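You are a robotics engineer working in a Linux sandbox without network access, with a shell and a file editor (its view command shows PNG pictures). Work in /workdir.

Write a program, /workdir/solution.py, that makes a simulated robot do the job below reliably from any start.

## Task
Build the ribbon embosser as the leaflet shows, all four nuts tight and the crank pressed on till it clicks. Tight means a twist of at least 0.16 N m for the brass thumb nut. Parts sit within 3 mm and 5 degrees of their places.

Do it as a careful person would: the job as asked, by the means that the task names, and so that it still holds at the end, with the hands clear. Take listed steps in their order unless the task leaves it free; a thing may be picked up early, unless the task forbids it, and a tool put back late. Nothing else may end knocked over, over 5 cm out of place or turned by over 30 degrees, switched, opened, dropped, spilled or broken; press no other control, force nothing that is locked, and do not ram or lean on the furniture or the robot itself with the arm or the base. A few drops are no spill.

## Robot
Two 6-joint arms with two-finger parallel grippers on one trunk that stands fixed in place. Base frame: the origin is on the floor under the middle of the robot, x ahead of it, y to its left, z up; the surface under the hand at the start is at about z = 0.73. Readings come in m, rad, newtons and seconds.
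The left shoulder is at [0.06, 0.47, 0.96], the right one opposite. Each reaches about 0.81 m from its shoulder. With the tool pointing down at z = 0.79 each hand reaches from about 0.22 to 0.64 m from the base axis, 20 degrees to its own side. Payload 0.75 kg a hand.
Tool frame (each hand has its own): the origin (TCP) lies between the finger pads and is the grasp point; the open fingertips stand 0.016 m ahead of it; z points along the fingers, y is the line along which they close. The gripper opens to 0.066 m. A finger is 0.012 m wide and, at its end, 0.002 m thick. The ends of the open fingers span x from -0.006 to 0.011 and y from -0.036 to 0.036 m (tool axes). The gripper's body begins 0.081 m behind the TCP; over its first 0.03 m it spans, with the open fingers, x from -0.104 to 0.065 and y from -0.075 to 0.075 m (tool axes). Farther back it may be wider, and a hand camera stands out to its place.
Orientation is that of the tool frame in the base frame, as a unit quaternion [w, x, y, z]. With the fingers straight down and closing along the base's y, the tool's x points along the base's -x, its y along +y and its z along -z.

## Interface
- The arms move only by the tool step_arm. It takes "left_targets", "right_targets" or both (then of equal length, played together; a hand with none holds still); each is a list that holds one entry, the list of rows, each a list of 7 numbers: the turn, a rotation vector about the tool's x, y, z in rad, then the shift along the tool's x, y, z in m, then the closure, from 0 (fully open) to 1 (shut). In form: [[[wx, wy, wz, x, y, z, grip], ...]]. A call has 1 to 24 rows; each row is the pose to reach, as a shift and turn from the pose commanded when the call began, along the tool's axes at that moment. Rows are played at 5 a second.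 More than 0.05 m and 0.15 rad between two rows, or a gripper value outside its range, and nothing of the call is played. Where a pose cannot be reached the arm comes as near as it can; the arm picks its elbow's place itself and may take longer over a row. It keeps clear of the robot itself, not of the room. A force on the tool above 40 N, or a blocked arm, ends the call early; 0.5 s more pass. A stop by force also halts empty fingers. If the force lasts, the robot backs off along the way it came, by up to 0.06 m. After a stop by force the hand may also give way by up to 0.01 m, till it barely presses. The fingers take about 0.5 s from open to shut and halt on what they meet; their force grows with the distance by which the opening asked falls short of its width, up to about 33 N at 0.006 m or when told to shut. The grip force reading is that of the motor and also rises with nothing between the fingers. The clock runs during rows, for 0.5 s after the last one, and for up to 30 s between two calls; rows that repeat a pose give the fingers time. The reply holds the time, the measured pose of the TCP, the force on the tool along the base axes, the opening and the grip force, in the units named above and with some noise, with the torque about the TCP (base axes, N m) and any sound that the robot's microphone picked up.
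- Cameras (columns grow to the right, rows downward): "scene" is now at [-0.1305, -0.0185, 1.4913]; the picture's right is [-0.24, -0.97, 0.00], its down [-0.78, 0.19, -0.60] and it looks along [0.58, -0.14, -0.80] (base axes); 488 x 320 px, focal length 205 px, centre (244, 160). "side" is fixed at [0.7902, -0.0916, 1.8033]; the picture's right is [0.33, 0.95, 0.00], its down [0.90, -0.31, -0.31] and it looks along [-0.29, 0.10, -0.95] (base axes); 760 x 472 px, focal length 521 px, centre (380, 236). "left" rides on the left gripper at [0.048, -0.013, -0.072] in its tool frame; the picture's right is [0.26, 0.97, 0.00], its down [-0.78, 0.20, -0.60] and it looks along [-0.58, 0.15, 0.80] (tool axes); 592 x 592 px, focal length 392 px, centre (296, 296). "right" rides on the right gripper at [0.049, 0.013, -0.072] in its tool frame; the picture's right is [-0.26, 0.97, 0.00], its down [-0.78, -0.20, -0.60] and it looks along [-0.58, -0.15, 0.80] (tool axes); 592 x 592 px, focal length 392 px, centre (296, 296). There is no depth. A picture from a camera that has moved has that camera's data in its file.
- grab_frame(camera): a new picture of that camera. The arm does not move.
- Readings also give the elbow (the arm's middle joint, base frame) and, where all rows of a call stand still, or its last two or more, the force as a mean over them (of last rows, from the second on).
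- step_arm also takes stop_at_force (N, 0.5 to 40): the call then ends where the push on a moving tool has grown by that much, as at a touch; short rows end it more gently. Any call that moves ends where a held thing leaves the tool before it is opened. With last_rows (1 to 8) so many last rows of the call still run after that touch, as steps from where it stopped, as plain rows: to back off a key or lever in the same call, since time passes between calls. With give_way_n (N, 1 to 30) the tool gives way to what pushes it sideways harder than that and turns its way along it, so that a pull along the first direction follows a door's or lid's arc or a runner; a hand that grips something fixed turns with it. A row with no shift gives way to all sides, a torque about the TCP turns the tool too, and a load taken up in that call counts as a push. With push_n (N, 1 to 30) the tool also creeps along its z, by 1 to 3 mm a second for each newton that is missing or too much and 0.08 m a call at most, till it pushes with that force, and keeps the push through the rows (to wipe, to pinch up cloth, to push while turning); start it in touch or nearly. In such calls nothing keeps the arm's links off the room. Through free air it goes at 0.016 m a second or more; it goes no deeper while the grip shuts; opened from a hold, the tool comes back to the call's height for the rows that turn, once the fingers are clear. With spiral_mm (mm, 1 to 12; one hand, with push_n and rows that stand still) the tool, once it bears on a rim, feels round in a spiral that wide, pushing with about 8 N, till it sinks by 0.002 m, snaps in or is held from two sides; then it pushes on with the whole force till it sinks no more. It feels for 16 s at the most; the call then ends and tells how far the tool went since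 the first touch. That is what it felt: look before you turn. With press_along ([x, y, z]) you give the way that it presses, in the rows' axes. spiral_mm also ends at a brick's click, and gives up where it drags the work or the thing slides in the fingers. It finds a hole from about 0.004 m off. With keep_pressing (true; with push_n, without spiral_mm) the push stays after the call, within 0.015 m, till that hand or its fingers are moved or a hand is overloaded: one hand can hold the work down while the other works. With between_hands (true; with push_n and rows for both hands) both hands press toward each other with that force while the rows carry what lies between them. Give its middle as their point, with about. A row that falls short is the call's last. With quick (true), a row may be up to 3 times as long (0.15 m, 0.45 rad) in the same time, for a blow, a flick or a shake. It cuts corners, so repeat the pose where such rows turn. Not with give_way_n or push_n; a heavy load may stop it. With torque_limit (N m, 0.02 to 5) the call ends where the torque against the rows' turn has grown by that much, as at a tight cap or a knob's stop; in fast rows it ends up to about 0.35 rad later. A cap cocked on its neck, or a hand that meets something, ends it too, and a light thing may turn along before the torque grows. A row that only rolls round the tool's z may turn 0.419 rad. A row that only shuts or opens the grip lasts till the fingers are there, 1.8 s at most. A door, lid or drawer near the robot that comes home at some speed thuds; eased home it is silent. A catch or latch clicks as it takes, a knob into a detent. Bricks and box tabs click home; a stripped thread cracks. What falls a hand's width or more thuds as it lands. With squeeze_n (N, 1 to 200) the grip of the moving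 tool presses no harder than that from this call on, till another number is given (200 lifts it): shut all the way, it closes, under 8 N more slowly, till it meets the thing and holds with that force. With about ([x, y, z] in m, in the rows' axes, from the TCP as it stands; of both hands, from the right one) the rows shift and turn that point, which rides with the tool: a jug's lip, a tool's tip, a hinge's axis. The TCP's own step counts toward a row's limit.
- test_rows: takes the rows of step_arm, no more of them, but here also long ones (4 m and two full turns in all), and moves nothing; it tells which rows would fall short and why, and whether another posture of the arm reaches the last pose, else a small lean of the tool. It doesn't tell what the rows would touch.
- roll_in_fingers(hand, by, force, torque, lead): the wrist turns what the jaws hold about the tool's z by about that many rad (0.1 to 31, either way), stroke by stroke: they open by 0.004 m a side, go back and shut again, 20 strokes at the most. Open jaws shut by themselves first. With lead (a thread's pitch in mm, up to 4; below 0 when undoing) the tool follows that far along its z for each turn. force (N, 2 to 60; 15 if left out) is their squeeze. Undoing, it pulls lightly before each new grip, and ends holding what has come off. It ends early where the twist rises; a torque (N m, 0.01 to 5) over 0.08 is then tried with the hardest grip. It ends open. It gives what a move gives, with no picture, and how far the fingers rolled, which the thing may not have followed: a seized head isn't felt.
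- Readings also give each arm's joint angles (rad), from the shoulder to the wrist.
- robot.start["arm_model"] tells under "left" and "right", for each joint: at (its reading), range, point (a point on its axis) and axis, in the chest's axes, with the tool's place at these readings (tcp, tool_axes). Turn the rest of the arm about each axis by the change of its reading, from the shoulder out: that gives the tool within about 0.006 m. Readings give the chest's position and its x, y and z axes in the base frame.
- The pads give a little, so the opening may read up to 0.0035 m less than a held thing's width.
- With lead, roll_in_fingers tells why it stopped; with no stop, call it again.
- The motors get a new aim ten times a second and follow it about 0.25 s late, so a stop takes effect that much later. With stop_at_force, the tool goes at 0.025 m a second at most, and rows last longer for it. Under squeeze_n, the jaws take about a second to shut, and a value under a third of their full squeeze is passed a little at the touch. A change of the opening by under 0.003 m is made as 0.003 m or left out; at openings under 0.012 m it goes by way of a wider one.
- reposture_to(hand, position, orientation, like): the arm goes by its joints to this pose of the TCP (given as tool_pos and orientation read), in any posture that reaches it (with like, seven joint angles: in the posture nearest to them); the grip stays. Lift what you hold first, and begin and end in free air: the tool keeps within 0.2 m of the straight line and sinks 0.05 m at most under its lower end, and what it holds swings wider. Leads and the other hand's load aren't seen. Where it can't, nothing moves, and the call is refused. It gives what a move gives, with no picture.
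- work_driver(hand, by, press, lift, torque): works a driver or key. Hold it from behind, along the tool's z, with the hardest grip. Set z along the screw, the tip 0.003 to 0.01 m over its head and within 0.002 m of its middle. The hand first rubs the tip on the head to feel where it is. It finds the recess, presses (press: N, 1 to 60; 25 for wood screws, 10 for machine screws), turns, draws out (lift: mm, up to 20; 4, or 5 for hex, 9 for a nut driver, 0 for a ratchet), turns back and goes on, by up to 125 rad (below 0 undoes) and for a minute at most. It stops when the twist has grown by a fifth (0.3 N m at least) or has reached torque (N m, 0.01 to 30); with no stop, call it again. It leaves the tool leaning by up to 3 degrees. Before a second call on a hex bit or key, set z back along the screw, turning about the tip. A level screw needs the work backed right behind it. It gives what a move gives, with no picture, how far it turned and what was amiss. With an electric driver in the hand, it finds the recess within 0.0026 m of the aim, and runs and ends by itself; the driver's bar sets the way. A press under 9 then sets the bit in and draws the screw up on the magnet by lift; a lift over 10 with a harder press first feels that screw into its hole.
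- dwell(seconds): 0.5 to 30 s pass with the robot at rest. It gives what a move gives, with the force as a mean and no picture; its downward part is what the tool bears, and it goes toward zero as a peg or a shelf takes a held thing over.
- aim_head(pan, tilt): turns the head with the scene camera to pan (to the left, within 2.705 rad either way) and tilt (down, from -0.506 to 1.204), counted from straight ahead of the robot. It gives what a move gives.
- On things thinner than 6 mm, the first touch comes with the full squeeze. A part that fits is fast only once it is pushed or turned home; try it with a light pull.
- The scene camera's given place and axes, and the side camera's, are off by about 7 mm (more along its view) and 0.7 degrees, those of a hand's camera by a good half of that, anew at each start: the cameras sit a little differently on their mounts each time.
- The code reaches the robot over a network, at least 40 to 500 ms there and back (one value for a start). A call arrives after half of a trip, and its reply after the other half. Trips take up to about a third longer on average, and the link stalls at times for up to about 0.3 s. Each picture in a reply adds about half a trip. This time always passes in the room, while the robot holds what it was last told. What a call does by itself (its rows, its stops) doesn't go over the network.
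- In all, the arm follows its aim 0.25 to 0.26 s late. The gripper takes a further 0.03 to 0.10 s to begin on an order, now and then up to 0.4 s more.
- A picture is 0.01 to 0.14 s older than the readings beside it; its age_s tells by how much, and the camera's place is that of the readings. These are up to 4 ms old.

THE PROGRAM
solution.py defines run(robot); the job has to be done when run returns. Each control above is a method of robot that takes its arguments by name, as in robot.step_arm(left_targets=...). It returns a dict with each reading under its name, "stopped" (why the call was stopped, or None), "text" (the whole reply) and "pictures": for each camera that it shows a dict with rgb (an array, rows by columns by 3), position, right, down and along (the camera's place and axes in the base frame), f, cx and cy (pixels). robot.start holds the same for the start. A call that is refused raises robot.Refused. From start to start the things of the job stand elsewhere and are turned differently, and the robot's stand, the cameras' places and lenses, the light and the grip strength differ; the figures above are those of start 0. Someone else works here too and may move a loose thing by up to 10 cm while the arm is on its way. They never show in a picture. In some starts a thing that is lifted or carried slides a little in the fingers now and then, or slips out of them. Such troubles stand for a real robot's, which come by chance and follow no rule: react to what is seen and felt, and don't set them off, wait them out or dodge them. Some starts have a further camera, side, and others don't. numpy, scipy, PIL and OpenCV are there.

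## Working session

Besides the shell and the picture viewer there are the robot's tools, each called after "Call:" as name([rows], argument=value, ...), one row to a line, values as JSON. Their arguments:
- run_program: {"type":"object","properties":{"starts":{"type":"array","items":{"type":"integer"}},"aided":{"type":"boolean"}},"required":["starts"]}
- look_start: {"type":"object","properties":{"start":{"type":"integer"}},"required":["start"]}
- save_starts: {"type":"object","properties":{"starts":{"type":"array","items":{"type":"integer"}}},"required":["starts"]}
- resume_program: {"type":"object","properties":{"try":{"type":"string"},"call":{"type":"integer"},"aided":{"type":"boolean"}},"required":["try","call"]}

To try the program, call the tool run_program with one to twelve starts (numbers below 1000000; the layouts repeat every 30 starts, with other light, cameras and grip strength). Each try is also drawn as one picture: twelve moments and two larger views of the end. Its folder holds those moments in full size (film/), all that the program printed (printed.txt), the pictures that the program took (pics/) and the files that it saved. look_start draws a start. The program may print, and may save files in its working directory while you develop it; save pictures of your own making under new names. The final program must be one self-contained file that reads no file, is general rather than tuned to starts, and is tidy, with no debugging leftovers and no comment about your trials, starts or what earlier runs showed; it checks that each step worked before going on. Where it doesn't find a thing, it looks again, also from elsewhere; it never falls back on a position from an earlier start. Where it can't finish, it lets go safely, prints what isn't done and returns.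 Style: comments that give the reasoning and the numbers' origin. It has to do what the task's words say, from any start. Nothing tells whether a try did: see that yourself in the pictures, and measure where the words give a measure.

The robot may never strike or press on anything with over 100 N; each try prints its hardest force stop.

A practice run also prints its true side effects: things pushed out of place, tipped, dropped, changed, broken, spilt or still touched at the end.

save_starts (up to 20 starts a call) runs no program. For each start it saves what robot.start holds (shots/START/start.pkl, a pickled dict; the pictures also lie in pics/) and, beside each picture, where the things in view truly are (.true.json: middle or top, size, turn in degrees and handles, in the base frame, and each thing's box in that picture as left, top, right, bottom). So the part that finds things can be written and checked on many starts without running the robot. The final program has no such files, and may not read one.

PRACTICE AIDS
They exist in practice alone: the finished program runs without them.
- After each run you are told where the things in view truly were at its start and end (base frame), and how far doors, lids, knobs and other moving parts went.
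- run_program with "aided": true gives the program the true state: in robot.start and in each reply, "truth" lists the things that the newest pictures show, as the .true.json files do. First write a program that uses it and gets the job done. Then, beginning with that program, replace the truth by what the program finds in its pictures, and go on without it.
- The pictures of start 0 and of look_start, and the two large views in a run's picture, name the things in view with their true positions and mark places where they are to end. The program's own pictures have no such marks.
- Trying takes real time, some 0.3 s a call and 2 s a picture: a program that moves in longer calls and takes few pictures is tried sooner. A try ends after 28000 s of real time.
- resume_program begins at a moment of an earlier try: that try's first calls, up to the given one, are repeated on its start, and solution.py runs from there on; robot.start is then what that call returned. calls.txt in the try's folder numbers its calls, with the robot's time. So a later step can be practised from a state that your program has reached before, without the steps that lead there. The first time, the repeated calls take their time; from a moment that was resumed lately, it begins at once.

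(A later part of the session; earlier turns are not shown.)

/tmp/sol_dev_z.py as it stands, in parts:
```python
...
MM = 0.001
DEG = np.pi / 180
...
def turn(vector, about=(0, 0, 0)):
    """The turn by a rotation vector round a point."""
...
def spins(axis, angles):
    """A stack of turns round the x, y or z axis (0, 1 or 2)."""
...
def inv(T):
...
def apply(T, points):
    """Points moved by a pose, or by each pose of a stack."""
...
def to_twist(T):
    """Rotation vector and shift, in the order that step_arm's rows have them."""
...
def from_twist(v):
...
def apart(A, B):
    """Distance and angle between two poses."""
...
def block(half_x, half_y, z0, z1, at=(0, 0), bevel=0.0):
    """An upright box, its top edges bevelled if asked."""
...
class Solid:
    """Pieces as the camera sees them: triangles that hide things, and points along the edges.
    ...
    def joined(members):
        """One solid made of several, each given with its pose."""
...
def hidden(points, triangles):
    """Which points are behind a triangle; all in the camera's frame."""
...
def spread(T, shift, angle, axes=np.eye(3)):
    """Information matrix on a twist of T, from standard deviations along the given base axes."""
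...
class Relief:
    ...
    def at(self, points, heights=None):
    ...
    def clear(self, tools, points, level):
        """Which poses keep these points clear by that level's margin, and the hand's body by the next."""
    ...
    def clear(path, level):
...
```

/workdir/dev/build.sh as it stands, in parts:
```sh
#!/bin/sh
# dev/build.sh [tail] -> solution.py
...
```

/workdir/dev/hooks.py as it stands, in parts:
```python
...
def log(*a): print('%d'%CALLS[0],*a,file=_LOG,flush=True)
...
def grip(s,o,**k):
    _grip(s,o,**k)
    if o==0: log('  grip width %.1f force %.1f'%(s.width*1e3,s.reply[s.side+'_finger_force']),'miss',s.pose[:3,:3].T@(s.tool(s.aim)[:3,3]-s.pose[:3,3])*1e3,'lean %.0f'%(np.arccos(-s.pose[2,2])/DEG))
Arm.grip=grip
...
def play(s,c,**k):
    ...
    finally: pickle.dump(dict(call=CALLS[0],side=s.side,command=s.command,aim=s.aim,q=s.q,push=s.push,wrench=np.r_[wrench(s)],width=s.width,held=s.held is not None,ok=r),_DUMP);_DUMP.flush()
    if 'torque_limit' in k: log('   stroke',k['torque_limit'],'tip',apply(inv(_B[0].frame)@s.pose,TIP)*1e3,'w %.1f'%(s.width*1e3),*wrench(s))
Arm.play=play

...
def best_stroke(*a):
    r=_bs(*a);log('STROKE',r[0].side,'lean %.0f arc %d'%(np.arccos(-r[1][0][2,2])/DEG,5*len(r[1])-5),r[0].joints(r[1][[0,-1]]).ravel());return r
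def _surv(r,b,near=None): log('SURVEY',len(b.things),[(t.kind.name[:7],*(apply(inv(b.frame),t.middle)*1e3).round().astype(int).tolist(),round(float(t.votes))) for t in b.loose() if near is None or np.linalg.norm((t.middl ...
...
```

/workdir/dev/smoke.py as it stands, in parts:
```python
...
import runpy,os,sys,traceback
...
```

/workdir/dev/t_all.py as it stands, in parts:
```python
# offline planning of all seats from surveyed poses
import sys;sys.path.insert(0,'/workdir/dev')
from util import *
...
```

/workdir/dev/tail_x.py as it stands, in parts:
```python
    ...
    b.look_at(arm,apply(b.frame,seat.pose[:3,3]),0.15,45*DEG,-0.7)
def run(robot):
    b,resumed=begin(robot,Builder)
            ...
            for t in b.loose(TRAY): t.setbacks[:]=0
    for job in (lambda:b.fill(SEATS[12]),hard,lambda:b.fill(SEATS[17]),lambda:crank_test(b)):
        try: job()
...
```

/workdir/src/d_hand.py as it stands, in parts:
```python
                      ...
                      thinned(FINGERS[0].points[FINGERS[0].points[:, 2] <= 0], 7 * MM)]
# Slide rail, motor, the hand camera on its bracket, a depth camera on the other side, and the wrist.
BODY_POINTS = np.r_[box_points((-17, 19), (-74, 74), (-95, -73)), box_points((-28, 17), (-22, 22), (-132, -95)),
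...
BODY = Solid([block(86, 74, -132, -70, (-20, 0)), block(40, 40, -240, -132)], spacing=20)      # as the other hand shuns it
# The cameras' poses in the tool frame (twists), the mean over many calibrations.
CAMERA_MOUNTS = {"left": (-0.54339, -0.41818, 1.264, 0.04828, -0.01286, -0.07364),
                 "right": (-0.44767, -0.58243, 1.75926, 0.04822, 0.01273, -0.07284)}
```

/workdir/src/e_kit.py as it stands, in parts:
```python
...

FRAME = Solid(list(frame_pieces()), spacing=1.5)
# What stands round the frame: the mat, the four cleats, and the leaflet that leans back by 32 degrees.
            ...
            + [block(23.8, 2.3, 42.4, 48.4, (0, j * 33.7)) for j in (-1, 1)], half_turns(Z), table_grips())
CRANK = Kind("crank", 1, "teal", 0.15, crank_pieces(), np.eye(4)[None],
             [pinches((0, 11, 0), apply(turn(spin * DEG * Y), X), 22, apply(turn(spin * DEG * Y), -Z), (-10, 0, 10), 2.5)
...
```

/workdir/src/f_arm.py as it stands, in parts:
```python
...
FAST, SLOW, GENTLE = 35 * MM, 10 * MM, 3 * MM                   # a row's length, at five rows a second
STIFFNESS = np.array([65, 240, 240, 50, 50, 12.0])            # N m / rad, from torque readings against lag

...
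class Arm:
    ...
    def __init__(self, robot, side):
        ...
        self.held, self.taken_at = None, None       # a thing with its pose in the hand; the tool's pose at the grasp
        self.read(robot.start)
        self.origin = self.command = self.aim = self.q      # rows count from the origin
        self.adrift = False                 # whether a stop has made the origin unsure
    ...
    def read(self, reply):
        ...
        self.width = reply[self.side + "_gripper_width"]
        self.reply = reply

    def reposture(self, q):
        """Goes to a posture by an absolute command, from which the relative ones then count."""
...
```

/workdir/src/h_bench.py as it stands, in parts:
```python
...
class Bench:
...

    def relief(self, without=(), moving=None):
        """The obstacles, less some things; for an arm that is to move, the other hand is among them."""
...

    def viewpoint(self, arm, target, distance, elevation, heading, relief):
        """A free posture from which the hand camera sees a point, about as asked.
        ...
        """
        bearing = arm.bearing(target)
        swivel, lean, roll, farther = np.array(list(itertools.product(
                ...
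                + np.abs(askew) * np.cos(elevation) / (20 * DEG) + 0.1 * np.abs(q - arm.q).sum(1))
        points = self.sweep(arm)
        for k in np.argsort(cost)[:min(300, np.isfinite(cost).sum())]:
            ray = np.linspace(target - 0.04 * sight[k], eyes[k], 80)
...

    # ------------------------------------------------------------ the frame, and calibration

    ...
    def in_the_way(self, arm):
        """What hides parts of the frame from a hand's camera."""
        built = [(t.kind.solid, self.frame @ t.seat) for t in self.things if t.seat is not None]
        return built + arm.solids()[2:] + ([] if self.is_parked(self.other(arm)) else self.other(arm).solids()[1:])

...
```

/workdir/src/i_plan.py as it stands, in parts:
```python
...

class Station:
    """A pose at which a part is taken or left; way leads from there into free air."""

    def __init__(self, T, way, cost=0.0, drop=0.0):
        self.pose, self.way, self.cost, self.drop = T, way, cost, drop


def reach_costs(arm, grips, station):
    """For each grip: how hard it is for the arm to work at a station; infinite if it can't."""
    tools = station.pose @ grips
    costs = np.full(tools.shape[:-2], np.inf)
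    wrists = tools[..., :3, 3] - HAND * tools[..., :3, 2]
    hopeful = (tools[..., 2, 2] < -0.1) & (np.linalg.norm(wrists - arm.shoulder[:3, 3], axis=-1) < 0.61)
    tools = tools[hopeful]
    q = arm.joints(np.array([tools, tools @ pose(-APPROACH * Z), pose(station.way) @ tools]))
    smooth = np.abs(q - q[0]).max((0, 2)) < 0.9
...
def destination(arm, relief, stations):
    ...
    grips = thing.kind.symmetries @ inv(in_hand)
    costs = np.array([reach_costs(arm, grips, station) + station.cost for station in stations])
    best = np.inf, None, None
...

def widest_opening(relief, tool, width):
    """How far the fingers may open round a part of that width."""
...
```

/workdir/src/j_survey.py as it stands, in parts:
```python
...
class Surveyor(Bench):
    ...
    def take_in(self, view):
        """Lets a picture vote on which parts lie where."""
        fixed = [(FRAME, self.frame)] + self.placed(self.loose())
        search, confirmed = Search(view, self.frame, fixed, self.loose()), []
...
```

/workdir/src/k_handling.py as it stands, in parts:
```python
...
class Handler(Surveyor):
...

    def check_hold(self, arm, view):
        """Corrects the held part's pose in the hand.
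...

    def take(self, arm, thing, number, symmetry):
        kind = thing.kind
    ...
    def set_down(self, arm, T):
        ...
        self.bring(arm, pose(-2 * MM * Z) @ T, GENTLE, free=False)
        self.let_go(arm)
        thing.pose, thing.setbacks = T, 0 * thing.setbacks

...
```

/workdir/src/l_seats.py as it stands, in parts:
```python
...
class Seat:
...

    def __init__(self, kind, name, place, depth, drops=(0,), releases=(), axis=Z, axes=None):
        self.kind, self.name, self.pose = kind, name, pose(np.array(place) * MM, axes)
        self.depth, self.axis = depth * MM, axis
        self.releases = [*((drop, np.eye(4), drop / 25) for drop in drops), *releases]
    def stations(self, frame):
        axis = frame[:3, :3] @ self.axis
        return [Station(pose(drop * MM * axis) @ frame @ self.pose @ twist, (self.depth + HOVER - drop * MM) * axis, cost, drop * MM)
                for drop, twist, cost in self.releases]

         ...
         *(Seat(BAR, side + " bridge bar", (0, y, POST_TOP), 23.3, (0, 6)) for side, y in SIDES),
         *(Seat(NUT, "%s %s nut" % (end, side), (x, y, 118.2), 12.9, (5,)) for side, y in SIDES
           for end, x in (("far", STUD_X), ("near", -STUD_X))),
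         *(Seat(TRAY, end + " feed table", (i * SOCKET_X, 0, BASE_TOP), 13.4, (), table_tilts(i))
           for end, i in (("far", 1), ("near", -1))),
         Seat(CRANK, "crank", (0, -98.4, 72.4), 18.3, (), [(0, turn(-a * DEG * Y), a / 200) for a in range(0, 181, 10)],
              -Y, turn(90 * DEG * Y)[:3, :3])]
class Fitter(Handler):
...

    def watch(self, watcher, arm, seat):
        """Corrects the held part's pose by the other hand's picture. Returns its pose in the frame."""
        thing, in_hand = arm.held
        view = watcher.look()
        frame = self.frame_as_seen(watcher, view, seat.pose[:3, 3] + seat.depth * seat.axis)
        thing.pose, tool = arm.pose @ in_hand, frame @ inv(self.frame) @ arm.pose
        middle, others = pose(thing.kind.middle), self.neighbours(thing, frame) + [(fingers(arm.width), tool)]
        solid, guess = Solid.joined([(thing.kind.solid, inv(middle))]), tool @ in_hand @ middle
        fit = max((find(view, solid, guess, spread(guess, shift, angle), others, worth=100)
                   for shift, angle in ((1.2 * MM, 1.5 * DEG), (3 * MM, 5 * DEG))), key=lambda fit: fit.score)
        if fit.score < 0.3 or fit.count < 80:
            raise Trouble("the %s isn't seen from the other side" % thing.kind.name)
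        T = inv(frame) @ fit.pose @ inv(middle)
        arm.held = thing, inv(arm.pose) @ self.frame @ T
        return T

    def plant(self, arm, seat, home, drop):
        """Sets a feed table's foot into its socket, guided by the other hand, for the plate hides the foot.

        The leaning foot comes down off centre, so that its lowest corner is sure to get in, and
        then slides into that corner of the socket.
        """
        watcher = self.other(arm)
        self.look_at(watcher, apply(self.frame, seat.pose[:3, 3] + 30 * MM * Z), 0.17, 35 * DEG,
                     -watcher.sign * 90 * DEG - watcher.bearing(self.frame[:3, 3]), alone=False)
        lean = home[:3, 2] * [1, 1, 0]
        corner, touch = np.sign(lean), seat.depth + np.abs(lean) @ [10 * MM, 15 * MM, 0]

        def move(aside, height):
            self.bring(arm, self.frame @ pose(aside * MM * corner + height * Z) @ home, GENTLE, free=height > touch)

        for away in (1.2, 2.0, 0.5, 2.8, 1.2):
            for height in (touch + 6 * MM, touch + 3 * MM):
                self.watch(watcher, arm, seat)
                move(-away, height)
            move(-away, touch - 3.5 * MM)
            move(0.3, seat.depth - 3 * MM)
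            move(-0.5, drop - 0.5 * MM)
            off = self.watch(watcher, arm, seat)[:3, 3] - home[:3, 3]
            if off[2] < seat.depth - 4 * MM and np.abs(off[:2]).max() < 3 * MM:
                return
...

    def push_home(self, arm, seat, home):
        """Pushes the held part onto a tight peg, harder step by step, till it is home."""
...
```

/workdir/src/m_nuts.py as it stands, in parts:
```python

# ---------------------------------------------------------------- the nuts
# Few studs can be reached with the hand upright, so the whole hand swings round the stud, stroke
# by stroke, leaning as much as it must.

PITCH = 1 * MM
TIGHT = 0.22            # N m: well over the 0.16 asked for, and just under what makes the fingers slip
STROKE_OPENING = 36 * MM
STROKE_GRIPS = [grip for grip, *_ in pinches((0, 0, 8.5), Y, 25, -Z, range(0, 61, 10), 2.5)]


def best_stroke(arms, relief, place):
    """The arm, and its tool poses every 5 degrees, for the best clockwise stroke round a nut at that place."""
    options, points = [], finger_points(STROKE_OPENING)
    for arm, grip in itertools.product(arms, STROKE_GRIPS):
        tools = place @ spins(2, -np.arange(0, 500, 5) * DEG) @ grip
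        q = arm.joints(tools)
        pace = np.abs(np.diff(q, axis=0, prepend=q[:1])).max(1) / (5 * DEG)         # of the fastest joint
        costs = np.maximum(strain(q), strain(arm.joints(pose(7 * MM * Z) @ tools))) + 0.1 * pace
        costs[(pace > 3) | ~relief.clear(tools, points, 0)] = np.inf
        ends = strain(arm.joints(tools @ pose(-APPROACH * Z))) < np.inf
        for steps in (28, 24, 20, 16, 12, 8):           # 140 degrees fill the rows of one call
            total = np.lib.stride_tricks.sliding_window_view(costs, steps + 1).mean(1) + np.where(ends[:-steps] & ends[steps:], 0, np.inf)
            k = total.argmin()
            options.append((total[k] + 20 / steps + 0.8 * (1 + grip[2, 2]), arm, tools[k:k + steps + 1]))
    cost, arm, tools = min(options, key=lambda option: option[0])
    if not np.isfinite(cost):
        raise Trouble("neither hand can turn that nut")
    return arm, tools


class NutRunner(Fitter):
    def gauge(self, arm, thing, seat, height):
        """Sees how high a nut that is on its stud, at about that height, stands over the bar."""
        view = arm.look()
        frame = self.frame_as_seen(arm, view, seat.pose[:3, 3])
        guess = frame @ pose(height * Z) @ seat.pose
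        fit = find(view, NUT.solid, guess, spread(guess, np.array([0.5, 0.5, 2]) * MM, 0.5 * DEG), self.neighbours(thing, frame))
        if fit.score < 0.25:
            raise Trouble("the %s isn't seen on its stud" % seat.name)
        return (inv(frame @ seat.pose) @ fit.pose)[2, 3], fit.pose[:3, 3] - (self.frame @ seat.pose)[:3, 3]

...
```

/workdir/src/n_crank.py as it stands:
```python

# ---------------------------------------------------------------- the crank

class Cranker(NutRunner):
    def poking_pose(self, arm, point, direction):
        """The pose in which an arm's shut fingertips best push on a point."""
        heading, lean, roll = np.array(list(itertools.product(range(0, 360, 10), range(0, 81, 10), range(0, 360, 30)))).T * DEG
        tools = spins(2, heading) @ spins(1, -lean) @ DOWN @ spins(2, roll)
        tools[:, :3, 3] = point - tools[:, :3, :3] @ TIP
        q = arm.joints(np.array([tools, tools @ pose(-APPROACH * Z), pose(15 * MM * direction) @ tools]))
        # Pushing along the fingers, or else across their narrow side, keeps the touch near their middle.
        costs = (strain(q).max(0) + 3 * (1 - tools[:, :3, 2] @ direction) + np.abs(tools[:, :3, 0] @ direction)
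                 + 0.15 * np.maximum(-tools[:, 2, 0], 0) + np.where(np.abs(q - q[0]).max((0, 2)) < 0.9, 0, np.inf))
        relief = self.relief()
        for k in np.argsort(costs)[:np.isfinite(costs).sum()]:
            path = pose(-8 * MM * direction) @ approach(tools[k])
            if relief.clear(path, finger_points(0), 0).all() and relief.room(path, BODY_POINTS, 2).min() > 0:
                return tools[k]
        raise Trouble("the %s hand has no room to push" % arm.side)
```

View /tmp/a.png

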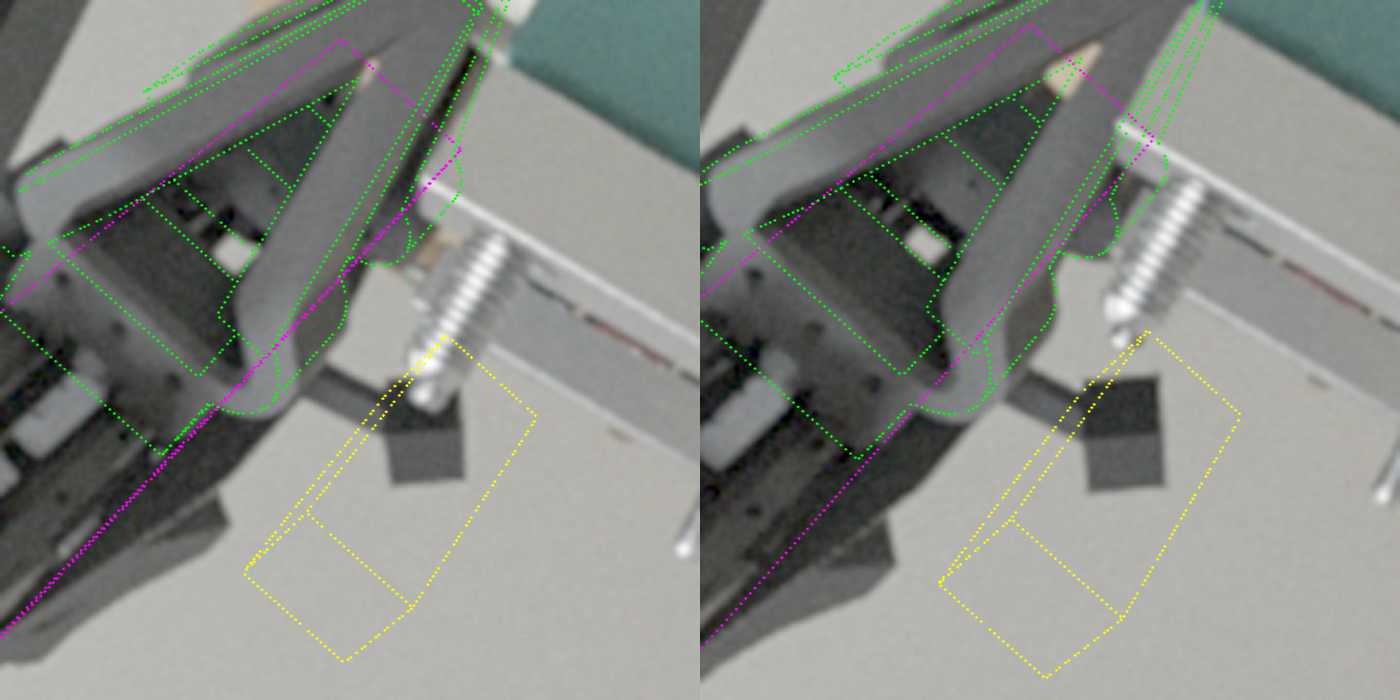

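```bash
cd /workdir; python3 - <<'EOF'
def sub(p,a,b,n=1):
    s=open(p).read();assert a in s,(p,a);open(p,'w').write(s.replace(a,b) if n==0 else s.replace(a,b,n))
def cut(p,a,b,new):
    s=open(p).read();i=s.index(a);j=s.index(b,i) if b else len(s);open(p,'w').write(s[:i]+new+s[j:])
# camera cube
cut('src/d_hand.py',"# Slide rail, motor",None,'''# The cameras' poses in the tool frame (twists), the mean over many calibrations.
CAMERA_MOUNTS = {"left": (-0.54339, -0.41818, 1.264, 0.04828, -0.01286, -0.07364),
                 "right": (-0.44767, -0.58243, 1.75926, 0.04822, 0.01273, -0.07284)}
# Slide rail, motor, a depth camera, the wrist, and either hand's own camera with its bracket.
BODY_POINTS = np.concatenate([
    box_points((-17, 19), (-74, 74), (-95, -73)), box_points((-28, 17), (-22, 22), (-132, -95)),
    box_points((-106, -58), (-22, 22), (-132, -96)), box_points((-30, 30), (-30, 30), (-230, -140))[::2],
    *(apply(from_twist(np.array(mount)), box_points((-8, 8), (-8, 8), (-16, 0))) for mount in CAMERA_MOUNTS.values()),
    box_points((28, 42), (-14, 14), (-86, -78))])
BODY = Solid([block(86, 74, -132, -70, (-20, 0)), block(40, 40, -240, -132)], spacing=20)      # as the other hand shuns it
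''')
# crank grips
cut('src/e_kit.py','CRANK = Kind(','KINDS =','''CRANK = Kind("crank", 1, "teal", 0.15, crank_pieces(), np.eye(4)[None], crank_grips())
''')
sub('src/e_kit.py','''FRAME = Solid(list''','''def crank_grips():
    """By the handle, from either side, and leaning away from the arm, which will come to stand beside the fingers."""
    for spin, lean in itertools.product((-20, -10, 0, 10, 20, 160, 170, 180, 190, 200), np.array([20, 30, 40]) * DEG):
        closing, ahead = apply(turn(spin * DEG * Y), np.array([X, (0, np.sin(lean), -np.cos(lean))]))
        yield pinches((42, -22, 0), closing, 22, ahead, [0], 2.5, cost=abs(np.sin(spin * DEG)))


FRAME = Solid(list''')
# stations with slack
cut('src/i_plan.py','class Station:','def reach_costs','''class Station:
    """A pose at which a part is taken or left; way leads from there into free air.

    The part may be turned from that pose by the slack, about each axis, if the hand needs it.
    """

    def __init__(self, T, way, cost=0.0, drop=0.0, slack=0.0):
        self.pose, self.way, self.cost, self.drop, self.slack = T, way, cost, drop, slack

    def variants(self):
        turns = np.array(list(itertools.product((0, -1, 1), repeat=3)))[:27 if self.slack else 1]
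        return [Station(self.pose @ turn(v * self.slack), self.way, self.cost + 0.2 * np.abs(v) @ [0.5, 1, 1]) for v in turns]


''')
cut('src/i_plan.py',"    costs = np.array([reach_costs(arm, grips, station) + station.cost","def widest_opening",'''    places = [(station, variant) for station in stations for variant in station.variants()]
    costs = np.array([reach_costs(arm, grips, variant) + variant.cost for _, variant in places])
    best = np.inf, None, None
    for k in np.argsort(costs, axis=None):
        (station, variant), symmetry = places[k // len(grips)], k % len(grips)
        if costs.flat[k] >= best[0]:
            break
        cost = costs.flat[k] + squeeze_costs(relief, variant.pose @ grips[[symmetry]], arm.width, variant)[0]
        if cost < best[0]:
            best = cost, station, variant.pose @ thing.kind.symmetries[symmetry]
    return best[1:]


''')
p='src/l_seats.py'
sub(p,"releases=(), axis=Z, axes=None):","releases=(), axis=Z, axes=None, slack=0):")
sub(p,"self.depth, self.axis = depth * MM, axis","self.depth, self.axis, self.slack = depth * MM, axis, slack * DEG")
sub(p,"* axis, cost, drop * MM)\n                for drop","* axis,\n                        cost, drop * MM, self.slack) for drop")
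sub(p,"(x, y, 118.2), 12.9, (5,))","(x, y, 119), 12.1, (4.5,))")
sub(p,"13.4, (), table_tilts(i))","13.4, (), table_tilts(i), slack=2)")
sub(p,"[(0, turn(-a * DEG * Y), a / 200) for a in range(0, 181, 10)]","[(1, turn(-a * DEG * Y), a / 200) for a in range(50, 141, 10)]")
cut(p,"    def watch(self","    def push_home",'''    def watch(self, watcher, arm, seat):
        """Corrects the held part's pose by the other hand's picture. Returns its pose in the frame."""
        view = watcher.look()
        view.camera = self.frame @ inv(self.frame_as_seen(watcher, view, seat.pose[:3, 3])) @ view.camera
        if not self.check_hold(arm, view, ((1.2, 1.2), (2, (3, 7, 3))), arm.solids()[1:2]):
            raise Trouble("the %s isn't seen from the other side" % seat.kind.name)
        return inv(self.frame) @ arm.held[0].pose

    def plant(self, arm, seat, home, drop):
        """Sets a feed table's foot into its socket, watched by the other hand, for the plate hides the foot.

        The leaning foot comes down off centre, so that its lowest corner is sure to get in, and
        then slides into that corner of the socket.
        """
        watcher, thing = self.other(arm), arm.held[0]
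        self.check_hold(arm, arm.look())
        self.look_at(watcher, apply(self.frame, seat.pose[:3, 3] + 30 * MM * Z), 0.16, 50 * DEG, 0, alone=False,
                     shown=apply(self.frame @ pose(seat.depth * Z) @ home, thing.kind.points[::3]))
        lean = home[:3, 2] * [1, 1, 0]
        corner, touch = np.sign(lean), seat.depth + np.abs(lean) @ [10 * MM, 15 * MM, 0]
        goal = home

        def move(aside, height):
            self.bring(arm, self.frame @ pose(aside * MM * corner + height * Z) @ goal, GENTLE, free=height > touch)

        for away in (1.2, 2.0, 0.5, 2.8, 1.2):
            for height in (touch + 6 * MM, touch + 3 * MM):
                # Turning the hand costs reach, so the part keeps what it is turned amiss, up to the slack.
                amiss = to_twist(inv(home) @ self.watch(watcher, arm, seat))[:3]
                goal = home @ turn(np.clip(amiss, -seat.slack / 2, seat.slack / 2))
                move(-away, height)
            move(-away, touch - 3.5 * MM)
            move(0.3, seat.depth - 3 * MM)
            move(-0.5, drop - 0.5 * MM)
            off = self.watch(watcher, arm, seat)[:3, 3] - home[:3, 3]
            if off[2] < seat.depth - 4 * MM and np.abs(off[:2]).max() < 3 * MM:
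                return
            move(0, touch + 7 * MM)
        raise Trouble("the %s doesn't go in" % seat.name)

''')
cut('src/k_handling.py',"    def check_hold","    def take(",'''    def check_hold(self, arm, view, doubts=(((1.5, 0.4, 1.5), 0.4), ((3, 0.6, 3), (2, 8, 1.5))), others=()):
        """Corrects the held part's pose in the hand. False if too little of it is in sight for that.

        It may have slid, or swung round the closing line: doubts gives the mm and degrees to expect
        in each case. A swing is hard to see from some sides, so it is believed only if it fits clearly better.
        """
        thing, in_hand = arm.held
        solid, tips = Solid.joined([(thing.kind.solid, pose(-TIP) @ in_hand)]), arm.pose @ pose(TIP)
        thing.pose = arm.pose @ in_hand
        fits = [find(view, solid, tips, spread(np.eye(4), np.array(shift) * MM, np.array(angle) * DEG),
                     [*self.neighbours(thing), *others]) for shift, angle in doubts]
        fit = fits[1] if fits[1].score > 1.15 * fits[0].score else fits[0]
        in_sight = fit.count >= 40
        if (in_sight and fit.score < 0.27) or arm.width < EMPTY:
            raise Trouble("the %s isn't seen in the fingers" % thing.kind.name)
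        if in_sight:
            thing.pose = fit.pose @ pose(-TIP) @ in_hand
            arm.held = thing, inv(arm.pose) @ thing.pose
        return in_sight

''')
p='src/h_bench.py'
cut(p,"    def viewpoint(","        bearing = arm",'''    def viewpoint(self, arm, target, distance, elevation, heading, relief, shown=None):
        """A free posture from which the hand camera sees a point, about as asked.

        heading is the direction of view, counted from that in which the shoulder sees the point.
        If there are points to be shown, it matters more that the frame hides few of them.
        """
''')
cut(p,"        points = self.sweep(arm)\n        for k in np.argsort(cost)","    # ------------------------------------------------------------ the frame",'''        best, points = np.argsort(cost)[:min(500, np.isfinite(cost).sum())], self.sweep(arm)
        if shown is not None:
            walls = np.concatenate([apply(T, solid.triangles) for solid, T in [(FRAME, self.frame)] + self.built()])
            best = best[relief.clear(tools[best], points, 2)][:150]
            best = sorted(best, key=lambda k: cost[k] + 10 * hidden(shown - eyes[k], walls - eyes[k]).mean())
        for k in best:
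            ray = np.linspace(target - 0.04 * sight[k], eyes[k], 80)
            if relief.clear(tools[k], points, 2) and (shown is not None or (ray[:, 2] > relief.at(ray)).all()):
                return q[k]
        raise Trouble("the %s hand has no place to look from" % arm.side)

    def look_at(self, arm, target, distance, elevation, heading=0.0, alone=True, shown=None):
        arm.opening = FULL_OPENING
        relief = self.relief(moving=None if alone else arm)
        self.travel(arm, self.viewpoint(arm, target, distance, elevation, heading, relief, shown), alone)
        return arm.look()

''')
sub(p,'''        built = [(t.kind.solid, self.frame @ t.seat) for t in self.things if t.seat is not None]
        return built + arm''','''        return self.built() + arm''')
sub(p,'''    def relief(self''','''    def built(self):
        return [(t.kind.solid, self.frame @ t.seat) for t in self.things if t.seat is not None]

    def relief(self''')
sub('src/j_survey.py',"[(FRAME, self.frame)] + self.placed(self.loose())","[(FRAME, self.frame)] + self.built()")
sub('src/f_arm.py',"50, 50, 12.0]) ","50, 50, 8.0])  ")
sub('src/f_arm.py','''        self.reply = reply
''','''        self.reply = reply
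        self.clicked |= "click" in reply.get("text", "")
''')
sub('src/f_arm.py','''        self.read(robot.start)
''','''        self.clicked = False                # whether a click was heard since this was last reset
        self.read(robot.start)
''')
open('src/m_nuts.py','w').write('''

# ---------------------------------------------------------------- the nuts
# Few studs can be reached with the hand upright, so the whole hand swings round the stud, stroke
# by stroke, leaning as much as it must.

PITCH, THREAD = 1 * MM, 6.3 * MM        # a nut slides down its stud till it is this far over the bar
# N m. The task asks for 0.16 and the mean of two readings is good to 0.02; the fingers slip at about 0.3.
TIGHT, TIGHT_ENOUGH = 0.24, 0.19
STROKE_STEP, STROKE_OPENING = 7.5 * DEG, 36 * MM        # a step is just short of the largest turn of a row
STROKE_GRIPS = [grip for grip, *_ in pinches((0, 0, 8.5), Y, 25, -Z, range(0, 61, 10), 2.5)]


def best_stroke(arms, relief, place):
    """The arm, and its tool poses step by step, for the best clockwise stroke round a nut at that place."""
    options, points = [], finger_points(STROKE_OPENING)
    for arm, grip in itertools.product(arms, STROKE_GRIPS):
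        tools = place @ spins(2, -np.arange(70) * STROKE_STEP) @ grip
        q = arm.joints(tools)
        pace = np.abs(np.diff(q, axis=0, prepend=q[:1])).max(1) / STROKE_STEP        # of the fastest joint
        costs = np.maximum(strain(q), strain(arm.joints(pose(THREAD * Z) @ tools))) + 0.1 * pace
        costs[(pace > 3) | ~relief.clear(tools, points, 0)] = np.inf
        ends = np.where(strain(arm.joints(tools @ pose(-APPROACH * Z))) < np.inf, 0, np.inf)
        for steps in range(6, 23, 2):                   # as many as one call has rows for
            total = np.lib.stride_tricks.sliding_window_view(costs, steps + 1).mean(1) + ends[:-steps] + ends[steps:]
            k = total.argmin()
            options.append((total[k] + 14 / steps + 0.8 * (1 + grip[2, 2]), arm, tools[k:k + steps + 1]))
    cost, arm, tools = min(options, key=lambda option: option[0])
    if not np.isfinite(cost):
        raise Trouble("neither hand can turn that nut")
    return arm, tools


def twist(arm):
    """The torque on a nut between the fingers, as the wrist's roll feels it: that joint has hardly any friction."""
    along = arm.pose[:3, 2]
    return arm.reply[arm.side + "_wrist_torque"] @ along / along[2]


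class NutRunner(Fitter):
    def gauge(self, arm, thing, seat, height):
        """Sees how high a nut that is on its stud, at about that height, stands over the bar, and its shift from home."""
        view = arm.look()
        frame = self.frame_as_seen(arm, view, seat.pose[:3, 3])
        guess = frame @ pose(height * Z) @ seat.pose
        fit = find(view, NUT.solid, guess, spread(guess, np.array([0.5, 0.5, 2]) * MM, 0.5 * DEG), self.neighbours(thing, frame))
        if fit.score < 0.25:
            raise Trouble("the %s isn't seen on its stud" % seat.name)
        return (inv(frame @ seat.pose) @ fit.pose)[2, 3], fit.pose[:3, 3] - (self.frame @ seat.pose)[:3, 3]

    @staticmethod
    def tighten(arm, path):
        """Makes a stroke bit by bit, and ends it once the nut is tight. Returns the highest twist felt."""
        arm.grip(0)
        highest = 0.0
        for bit in path.reshape(-1, 2, 6):
            arm.follow((bit, FAST), free=False)
            felt = twist(arm)
            if felt > max(highest, TIGHT_ENOUGH):
                arm.grip(0)
                felt = (felt + twist(arm)) / 2
            highest = max(highest, felt)
            if highest > TIGHT:
                break
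        return highest

    def screw_down(self, thing, seat):
        """Turns a nut down its thread, with a look after every few strokes, till it is tight on the bar."""
        thing.seat, height, reached, hard_strokes = seat.pose, THREAD, 0.0, 0
        arm, tools = best_stroke(self.arms, self.relief([thing]), self.frame @ seat.pose)
        descent = PITCH * (len(tools) - 1) * STROKE_STEP / (2 * np.pi)

        def done():
            return reached > (TIGHT if hard_strokes < 3 else TIGHT_ENOUGH)

        for _ in range(9):
            if apart(arm.pose, tools[0])[0] > 20 * MM or arm.adrift:
                self.park(self.other(arm))
                arm.opening = STROKE_OPENING
                self.travel(arm, arm.joints(pose(height * Z) @ tools[0] @ pose(-APPROACH * Z)))
                arm.follow((arm.line(pose(height * Z) @ tools[0] @ pose(-15 * MM * Z)), SLOW))
            height, shift = self.gauge(arm, thing, seat, height)
            if height > 1.2 * MM:
                reached, hard_strokes = 0.0, 0
            if done():
                arm.draw_back()
                return
            arm.reach(pose(shift) @ tools[0])
            try:
                for _ in range(int(np.ceil(2.4 * MM / descent))):
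                    # The hand bears down a little, and more on a nut that has yet to reach the thread.
                    path = arm.joints(pose(shift - (1.5 * MM + max(height - THREAD, 0)) * Z) @ tools[1:])
                    if height > 0.3 * MM:
                        arm.opening = 0
                        arm.follow((path, FAST), free=False, wait=1)
                    else:
                        felt = self.tighten(arm, path)
                        reached, hard_strokes = max(reached, felt), hard_strokes + (felt > 0.1)
                        arm.grip(STROKE_OPENING)
                    sunk = np.clip(height + 0.3 * MM, 0, descent)
                    height, shift, arm.opening = height - sunk, shift - sunk * Z, STROKE_OPENING
                    back = arm.joints(pose(shift) @ tools)
                    arm.follow((back[max(np.abs(back - arm.q).sum(1).argmin() - 1, 0)::-1], FAST), wait=1)
                    if done():
                        break
            except Stopped:             # the fingers have slipped off
                arm.grip(STROKE_OPENING)
                arm.draw_back()
        raise Trouble("the %s doesn't get tight" % seat.name)
''')
s=open('src/n_crank.py').read()
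s=s.replace('''# ---------------------------------------------------------------- the crank
''','''# ---------------------------------------------------------------- the crank
# As it lies it can only go on with its arm about level. Its bore is loose until the click, so if it
# were let go like that it would swing and work its way off; and the click takes more than a grip holds.

HANDLE, BOSS = np.array([42, -22, 0]) * MM, np.array([-1.5, -5.4, 0]) * MM      # BOSS: behind the hub, a little above its axis

''')
s=s.replace('''class Cranker(NutRunner):
''','''class Cranker(NutRunner):
    def wind_down(self, arm, seat):
        """Takes the handle round to the bottom, letting it turn in a light grip."""
        tool, crank = arm.pose, arm.pose @ arm.held[1]
        axis, handle = self.frame[:3, 1], apply(crank, HANDLE)
        angle = np.arctan2(crank[:3, 0] @ self.frame[:3, 0], -crank[:3, 0] @ self.frame[:3, 2])
        relief, options = self.relief(), []
        for along in np.arange(-20 * DEG, angle, 10 * DEG):         # how far the hand turns with it
            tools = np.array([turn(share * angle * axis, crank[:3, 3]) @ turn(share * (along - angle) * axis, handle) @ tool
                              for share in np.linspace(0, 1, 16)[1:]])
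            whole = np.r_[tools, approach(tools[-1])]
            if relief.clear(whole, finger_points(arm.width + GAPS[1]), 0).all():
                options.append((strain(arm.joints(whole)).max() + 0.8 * (1 + tools[-1, 2, 2]) - 0.2 * along, tools))
        cost, tools = min(options, key=lambda option: option[0], default=(np.inf, None))
        if not np.isfinite(cost):
            raise Trouble("the hand has no room to turn the crank down")
        try:
            arm.grip(0, squeeze_n=4)
            arm.follow((arm.joints(tools), SLOW), free=False)
            arm.reach(tools[-1])
            arm.held = arm.held[0], inv(arm.pose) @ turn(angle * axis, crank[:3, 3]) @ crank
            self.let_go(arm)
        finally:
            arm.grip(arm.opening, squeeze_n=200)

''')
s+='''
    def press_on(self, arm, thing, seat):
        """Pushes the hanging crank along its shaft with the shut fingertips, harder step by step, till it clicks."""
        arm.clicked, direction = False, self.frame[:3, 1]
        for _ in range(3):
            view = self.look_at(arm, thing.middle, 0.14, 45 * DEG, 20 * DEG)
            fit = self.sight_in_seat(arm, view, thing, seat, seat.pose, 12 * MM)
            if fit.score < 0.3:
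                raise Trouble("the crank isn't seen on its shaft")
            thing.pose = self.frame @ fit.pose
            tool = self.poking_pose(arm, apply(thing.pose, BOSS), direction)
            arm.grip(0)
            self.travel(arm, arm.joints(pose(-8 * MM * direction) @ tool @ pose(-APPROACH * Z)))
            arm.follow((arm.line(pose(-8 * MM * direction) @ tool), SLOW))
            arm.reach(pose(-3 * MM * direction) @ tool)
            arm.follow((arm.line(pose(5 * MM * direction) @ tool), GENTLE), free=False)
            with contextlib.suppress(Stopped):
                for force in range(4, 33, 4):           # the task gives 25 N at most
                    ahead = (arm.pose[:3, 3] - tool[:3, 3]) @ direction
                    if arm.clicked or apart(arm.pose, pose(ahead * direction) @ tool)[0] > 7 * MM:
                        break
                    arm.press(pose(ahead * direction) @ tool, force * direction)
            arm.press(arm.pose, 0 * direction)
            arm.follow((arm.line(pose(-8 * MM * direction) @ tool), GENTLE), free=False)
            arm.draw_back()
            if arm.clicked:
                return
        raise Trouble("the crank doesn't click")
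'''
open('src/n_crank.py','w').write(s)
cut('src/z_run.py',"        self.let_go(arm)\n",None,'''        if seat.kind is CRANK:
            self.wind_down(arm, seat)
            self.press_on(arm, thing, seat)
            self.look_at(arm, thing.middle, 0.14, 45 * DEG, 20 * DEG)
            self.confirm(arm, thing, seat, seat.pose, 0)
        elif seat.kind is NUT:
            self.let_go(arm)
            self.screw_down(thing, seat)
        else:
            self.let_go(arm)
            self.confirm(self.other(arm) if seat.kind is TRAY else arm, thing, seat, seat.kind.nearest(seat.pose, pose(axes=home[:3, :3])), station.drop)
        self.busy_with = None
''')
p='dev/hooks.py'
sub(p,"5*len(r[1])-5)","7.5*len(r[1])-7.5)")
sub(p,"    if 'torque_limit' in k: log('   stroke',k['torque_limit'],'tip',apply(inv(_B[0].frame)@s.pose,TIP)*1e3,'w %.1f'%(s.width*1e3),*wrench(s))\n",
"    if sys._getframe(2).f_code.co_name in('screw_down','tighten','wind_down') and s.opening==0: log('   st',apply(inv(_B[0].frame)@s.pose,TIP)*1e3,'w %.1f tw %.2f d %.0f'%(s.width*1e3,twist(s),(s.command-s.q)[5]*1e3))\n")
sub(p,"    if o==0: log(","    if o==0 and sys._getframe(1).f_code.co_name!='tighten': log(")
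s=open('dev/tail_x.py').read();open('dev/tail_x.py','w').write(s[s.index('def run('):].replace("lambda:crank_test(b)","lambda:b.fill(SEATS[18])").replace("SEATS[12]","SEATS[14]"))
EOF
dev/build.sh; export OMP_NUM_THREADS=1; cat > /tmp/c.py <<'EOF'
import sys;sys.path.insert(0,'/workdir/dev')
from t_all import *
rng=np.random.default_rng(0)
for n in map(int,sys.argv[1:]):
    b=mk(n)
    for seat in SEATS[:16]:
        t=(b.loose(seat.kind) or [None])[0]
        if t: t.seat=seat.pose
    for seat in SEATS[16:]:
        goals=seat.stations(b.frame);t0=time.time()
        t,a,g,sy,st=b.choose(seat.kind,goals);res=[];t1=time.time()-t0;sh=[]
        for k in range(12):
            G_=t.kind.grips[g,sy]@pose(TIP)@from_twist(rng.normal(size=6)*np.r_[np.array([1.5,1.5,.7])*DEG,1e-3,.4e-3,1e-3])@pose(-TIP)
            a.held=t,inv(G_);a.width=t.kind.widths[g]-.0005
            if k==0: rel_=b.relief()
            s,T=destination(a,rel_,goals);res.append(-1 if s is None else goals.index(s))
            if s: sh.append(a.joints(T@G_)[1]);keep=T,G_
            a.held=None
        print(n,seat.name,'%.0fs'%t1,a.side,g,goals.index(st) if st in goals else 'stop',res,np.array(sh))
        T,G_=keep;a.held=t,inv(G_);q0=a.q;a.q=a.joints(T@G_)
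        if seat.kind is TRAY:
            w=b.other(a);t0=time.time();shown=apply(pose(.007*Z)@T,TRAY.points[::3])
            q=b.viewpoint(w,apply(b.frame,seat.pose[:3,3]+.03*Z),.16,50*DEG,0,b.relief(moving=w),shown)
            eye=(w.tool(q)@w.mount)[:3,3];walls=np.concatenate([apply(U,s.triangles) for s,U in [(FRAME,b.frame)]+b.built()])
            print('   eye',apply(inv(b.frame),eye)*1e3,'hidden %.2f'%hidden(shown-eye,walls-eye).mean(),q,'%.1fs'%(time.time()-t0))
        else:
            class Done(Exception): pass
            def fo(*l,**k): print('   wind',l[0][0][[0,-1]].ravel());raise Done
            a.grip=lambda *x,**k:0;a.follow=fo
            try: b.wind_down(a,seat)
            except Done: pass
            a.held=None;t.pose=b.frame@seat.pose;P=b.poking_pose(a,apply(t.pose,BOSS),b.frame[:3,1]);print('   poke',P[:3,2],P[:3,0],a.joints(P))
        a.held=None;a.q=q0;t.seat=seat.pose
EOF
(python3 /tmp/c.py 0 35 206 > /tmp/ta1.txt 2>&1 & python3 /tmp/c.py 103 66 137 >/tmp/ta2.txt 2>&1; wait); cat /tmp/ta1.txt /tmp/ta2.txt
```

```text
built 2134 lines
0 far feed table 12s right 378 5 [5, 5, 5, 5, 5, 5, 5, 5, 5, 5, 5, 5] [1.19 1.21 1.19 1.21 1.19 1.21 1.21 1.21 1.21 1.2  1.2  1.21]
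   eye [-47.74  94.48 259.34] hidden 0.02 [-0.5   0.74  1.08 -0.77  0.93 -0.83] 0.2s
0 near feed table 0s right 61 0 [0, 0, 0, 0, 0, 0, 1, 0, 0, 0, 0, 1] [0.81 0.79 0.79 0.79 0.8  0.8  0.85 0.81 0.8  0.78 0.8  0.84]
   eye [-118.36   84.55  155.72] hidden 0.02 [-0.59  0.79  1.32 -0.97  0.75 -0.02] 0.2s
0 crank 0s right 12 5 [5, 5, 5, 5, 5, 5, 5, 5, 5, 5, 5, 5] [0.98 0.96 0.97 0.95 1.01 0.98 0.97 0.94 1.   0.95 1.   0.96]
   wind [0.47 0.97 0.84 0.34 1.02 1.87 0.48 0.99 0.94 0.42 1.05 1.86]
   poke [ 0.    0.98 -0.17] [-1.  0. -0.] [ 0.29  1.1   1.16  1.62  1.24 -0.67]
35 far feed table 1s right 553 0 [0, 0, 0, 0, 0, 0, 0, 0, 0, 2, 0, 0] [1.05 1.02 1.06 1.07 1.04 1.   1.05 1.01 1.01 1.01 1.05 1.04]
   eye [-14.94  68.8  279.61] hidden 0.00 [-0.63  0.77  0.88 -0.51  1.34 -0.78] 0.2s
35 near feed table 0s right 353 1 [1, 1, 1, 1, 1, 1, 1, 1, 1, 1, 1, 1] [0.66 0.65 0.67 0.66 0.68 0.65 0.67 0.69 0.67 0.68 0.68 0.68]
   eye [-84.03 102.98 157.13] hidden 0.00 [-1.    0.55  1.63  0.43  0.51  0.83] 0.2s
35 crank 0s right 12 2 [2, 3, 2, 2, 2, 3, 3, 2, 2, 2, 2, 2] [0.93 0.85 0.99 0.98 0.97 0.87 0.89 0.93 0.98 0.97 0.94 0.96]
   wind [0.49 0.96 0.94 0.46 1.36 2.03 0.53 0.88 1.21 0.5  1.19 1.98]
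   poke [ 0.    0.98 -0.17] [-1.  0. -0.] [ 0.36  0.88  1.71  1.79  1.23 -1.02]
206 far feed table 0s right 384 1 [1, 1, 1, 1, 1, 1, 1, 1, 1, 1, 1, 1] [1.01 0.99 1.02 1.01 1.02 1.02 1.   1.01 1.01 1.   0.99 1.  ]
   eye [-14.2   69.13 279.7 ] hidden 0.00 [-0.63  0.77  0.88 -0.51  1.34 -0.78] 0.2s
206 near feed table 1s right 489 1 [1, 1, 1, 1, 1, 1, 1, 1, 1, 1, 1, 1] [0.61 0.61 0.62 0.61 0.61 0.6  0.61 0.6  0.6  0.61 0.61 0.61]
   eye [-134.74   64.86  157.04] hidden 0.02 [-0.86  0.55  1.63 -0.42  0.51 -0.3 ] 0.2s
206 crank 0s right 12 2 [3, 2, 2, 3, 2, 2, 3, 2, 3, 2, 3, 2] [0.85 0.98 0.96 0.86 0.99 0.99 0.84 0.99 0.85 0.96 0.88 0.98]
   wind [0.49 0.98 0.91 0.46 1.4  2.01 0.53 0.89 1.18 0.49 1.22 1.96]
   poke [ 0.    0.98 -0.17] [-1.  0. -0.] [ 0.36  0.88  1.71  1.79  1.23 -1.02]
103 far feed table 9s right 546 3 [3, 3, 1, 3, 3, 3, 3, 3, 5, 1, 3, 3] [1.14 1.18 1.14 1.14 1.15 1.18 1.14 1.18 1.17 1.14 1.15 1.16]
   eye [-42.74 100.11 258.92] hidden 0.00 [-0.56  0.87  0.85 -0.72  1.   -0.93] 0.2s
103 near feed table 0s right 342 1 [1, 1, 1, 1, 1, 1, 1, 1, 1, 1, 1, 1] [0.73 0.73 0.76 0.74 0.74 0.74 0.76 0.74 0.73 0.76 0.74 0.77]
   eye [-113.48   88.92  155.39] hidden 0.02 [-0.65  0.89  1.11 -0.88  0.8  -0.14] 0.2s
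103 crank 0s right 12 5 [5, 5, 5, 5, 5, 5, 5, 4, 5, 5, 5, 5] [0.9  0.87 0.89 0.87 0.92 0.9  0.89 1.03 0.91 0.87 0.91 0.88]
   wind [0.4  0.91 0.97 0.39 1.   1.75 0.38 1.07 0.8  0.46 1.3  1.84]
   poke [ 0.    0.98 -0.17] [ 1. -0.  0.] [0.21 1.05 1.27 1.59 1.3  2.41]
66 far feed table 0s right 498 1 [1, 1, 1, 1, 1, 1, 1, 1, 1, 1, 1, 1] [1.05 1.06 1.03 1.02 1.04 1.06 1.05 1.08 1.07 1.08 1.05 1.06]
   eye [-53.82  87.68 259.48] hidden 0.02 [-1.06  0.5   1.52  0.9   0.82  1.14] 0.2s
66 near feed table 0s right 353 1 [1, 1, 1, 1, 1, 1, 1, 1, 1, 1, 1, 1] [0.66 0.65 0.67 0.66 0.68 0.65 0.67 0.69 0.67 0.68 0.67 0.68]
   eye [-84.55 102.54 157.35] hidden 0.00 [-1.    0.55  1.63  0.42  0.52  0.83] 0.2s
66 crank 0s right 12 3 [2, 3, 2, 2, 2, 3, 3, 2, 2, 2, 2, 2] [0.93 0.86 1.   0.98 0.98 0.87 0.89 0.94 0.98 0.97 0.94 0.97]
   wind [0.5  0.97 0.93 0.46 1.37 2.04 0.53 0.88 1.19 0.49 1.2  1.98]
   poke [ 0.    0.98 -0.17] [-1.  0. -0.] [ 0.36  0.88  1.7   1.79  1.23 -1.01]
137 far feed table 12s right 378 5 [5, 5, 5, 5, 5, 5, 5, 5, 5, 5, 5, 5] [1.19 1.17 1.19 1.17 1.16 1.17 1.2  1.17 1.17 1.17 1.15 1.16]
   eye [-46.78  95.81 259.17] hidden 0.02 [-0.51  0.73  1.12 -0.78  0.92 -0.82] 0.2s
137 near feed table 2s right 363 stop [-1, -1, -1, -1, -1, -1, -1, -1, -1, -1, -1, -1] []
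   eye [-92.84  53.85 227.56] hidden 0.33 [-0.64  0.92  0.76 -0.51  1.3  -0.77] 0.2s
137 crank 0s right 12 5 [5, 5, 5, 5, 5, 5, 5, 5, 5, 5, 5, 5] [0.92 0.92 0.89 0.94 0.92 0.92 0.92 0.93 0.92 0.9  0.97 0.91]
   wind [0.49 0.93 0.91 0.25 1.   1.94 0.5  0.95 1.   0.33 1.03 1.92]
   poke [ 0.    0.98 -0.17] [-1.  0. -0.] [ 0.29  1.08  1.21  1.63  1.24 -0.7 ]
```

```bash
cd /workdir; dev/build.sh dev/hooks.py dev/tail_b.py dev/tail_x.py; python3 dev/smoke.py; cat dev/tail_x.py
```

```text
built 2256 lines
smoke ok grab_frame
def run(robot):
    b,resumed=begin(robot,Builder)
    for a in b.arms: a.look()
    b.things=[t for t in b.things if t.seat is not None]
    for t in pickle.load(open('/workdir/runs/024_start24/state_surveyed_383.pkl','rb'))['things']:
        if t['seat'] is None: b.things.append(Thing(globals()[t['kind']],t['pose']));b.things[-1].votes=3
    far=SEATS[16];far.releases=far.releases[-1:]
    def hard():
        for t in b.loose(TRAY): t.setbacks[:]=3;t.setbacks[[378,544,405]]=0
        try: b.fill(far)
        finally:
            for t in b.loose(TRAY): t.setbacks[:]=0
    for job in (lambda:b.fill(SEATS[14]),hard,lambda:b.fill(SEATS[17]),lambda:b.fill(SEATS[18])):
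        try: job()
        except Trouble as e:
            print('TROUBLE',e);b.recover()
        save(b,'job')
```

Call:
resume_program(try="021_start24", call=349, aided=true)

```text
start 24: the program ran to its end; ended at 1527 s after 279 calls; force stops 0; side effects: none; picture: runs/027_start24/film.png
truly, at the start (base frame, m): white lower bearing middle [0.294, 0.126, 0.746], turned -74.0 degrees; black middle bearing middle [0.361, -0.049, 0.756], turned 104.0 degrees; blue upper bearing middle [0.346, 0.025, 0.752], turned -138.0 degrees; red buffer spring middle [0.407, 0.151, 0.749], turned 23.0 degrees; bridge bar middle [0.312, -0.095, 0.744], turned -90.0 degrees; feed table middle [0.547, -0.205, 0.764], turned -90.0 degrees; white lower bearing middle [0.395, 0.269, 0.746], turned -162.0 degrees; black middle bearing middle [0.367, 0.19, 0.756], turned -18.0 degrees; blue upper bearing middle [0.303, 0.17, 0.752], turned -4.0 degrees; red buffer spring middle [0.274, -0.263, 0.749], turned -119.0 degrees; bridge bar middle [0.403, -0.184, 0.744], turned 157.0 degrees; feed table middle [0.591, -0.332, 0.764], turned -122.0 degrees; black plain roller middle [0.451, 0.162, 0.756], turned 0.0 degrees; brass pattern roller middle [0.536, 0.151, 0.756], turned 0.0 degrees; brass thumb nut middle [0.273, -0.189, 0.745], turned -67.0 degrees; brass thumb nut middle [0.361, -0.357, 0.745], turned 115.0 degrees
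truly, at the end (base frame, m): white lower bearing middle [0.458, -0.111, 0.772], turned 90.0 degrees; black middle bearing middle [0.458, -0.111, 0.796], turned 90.0 degrees; blue upper bearing middle [0.457, 0.014, 0.826], turned -90.0 degrees; red buffer spring middle [0.457, 0.014, 0.837], turned 180.0 degrees; bridge bar middle [0.457, -0.11, 0.853], turned 90.0 degrees; feed table middle [0.547, -0.214, 0.764], turned -92.0 degrees; white lower bearing middle [0.457, 0.013, 0.772], turned -90.0 degrees; black middle bearing middle [0.457, 0.014, 0.796], turned 90.0 degrees; blue upper bearing middle [0.458, -0.111, 0.826], turned -90.0 degrees; red buffer spring middle [0.457, -0.112, 0.837], turned -67.0 degrees; bridge bar middle [0.458, 0.013, 0.853], turned 90.0 degrees; feed table middle [0.59, -0.331, 0.764], turned -122.0 degrees; black plain roller middle [0.457, -0.049, 0.778], turned 0.0 degrees; brass pattern roller middle [0.458, -0.058, 0.812], turned 0.0 degrees; brass thumb nut middle [0.481, -0.111, 0.865], turned -9.0 degrees; brass thumb nut middle [0.361, -0.356, 0.745], turned 115.0 degrees
TROUBLE the fingers didn't shut on the feed table as they should
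TROUBLE no free way for the right arm
TROUBLE the crank doesn't click
```

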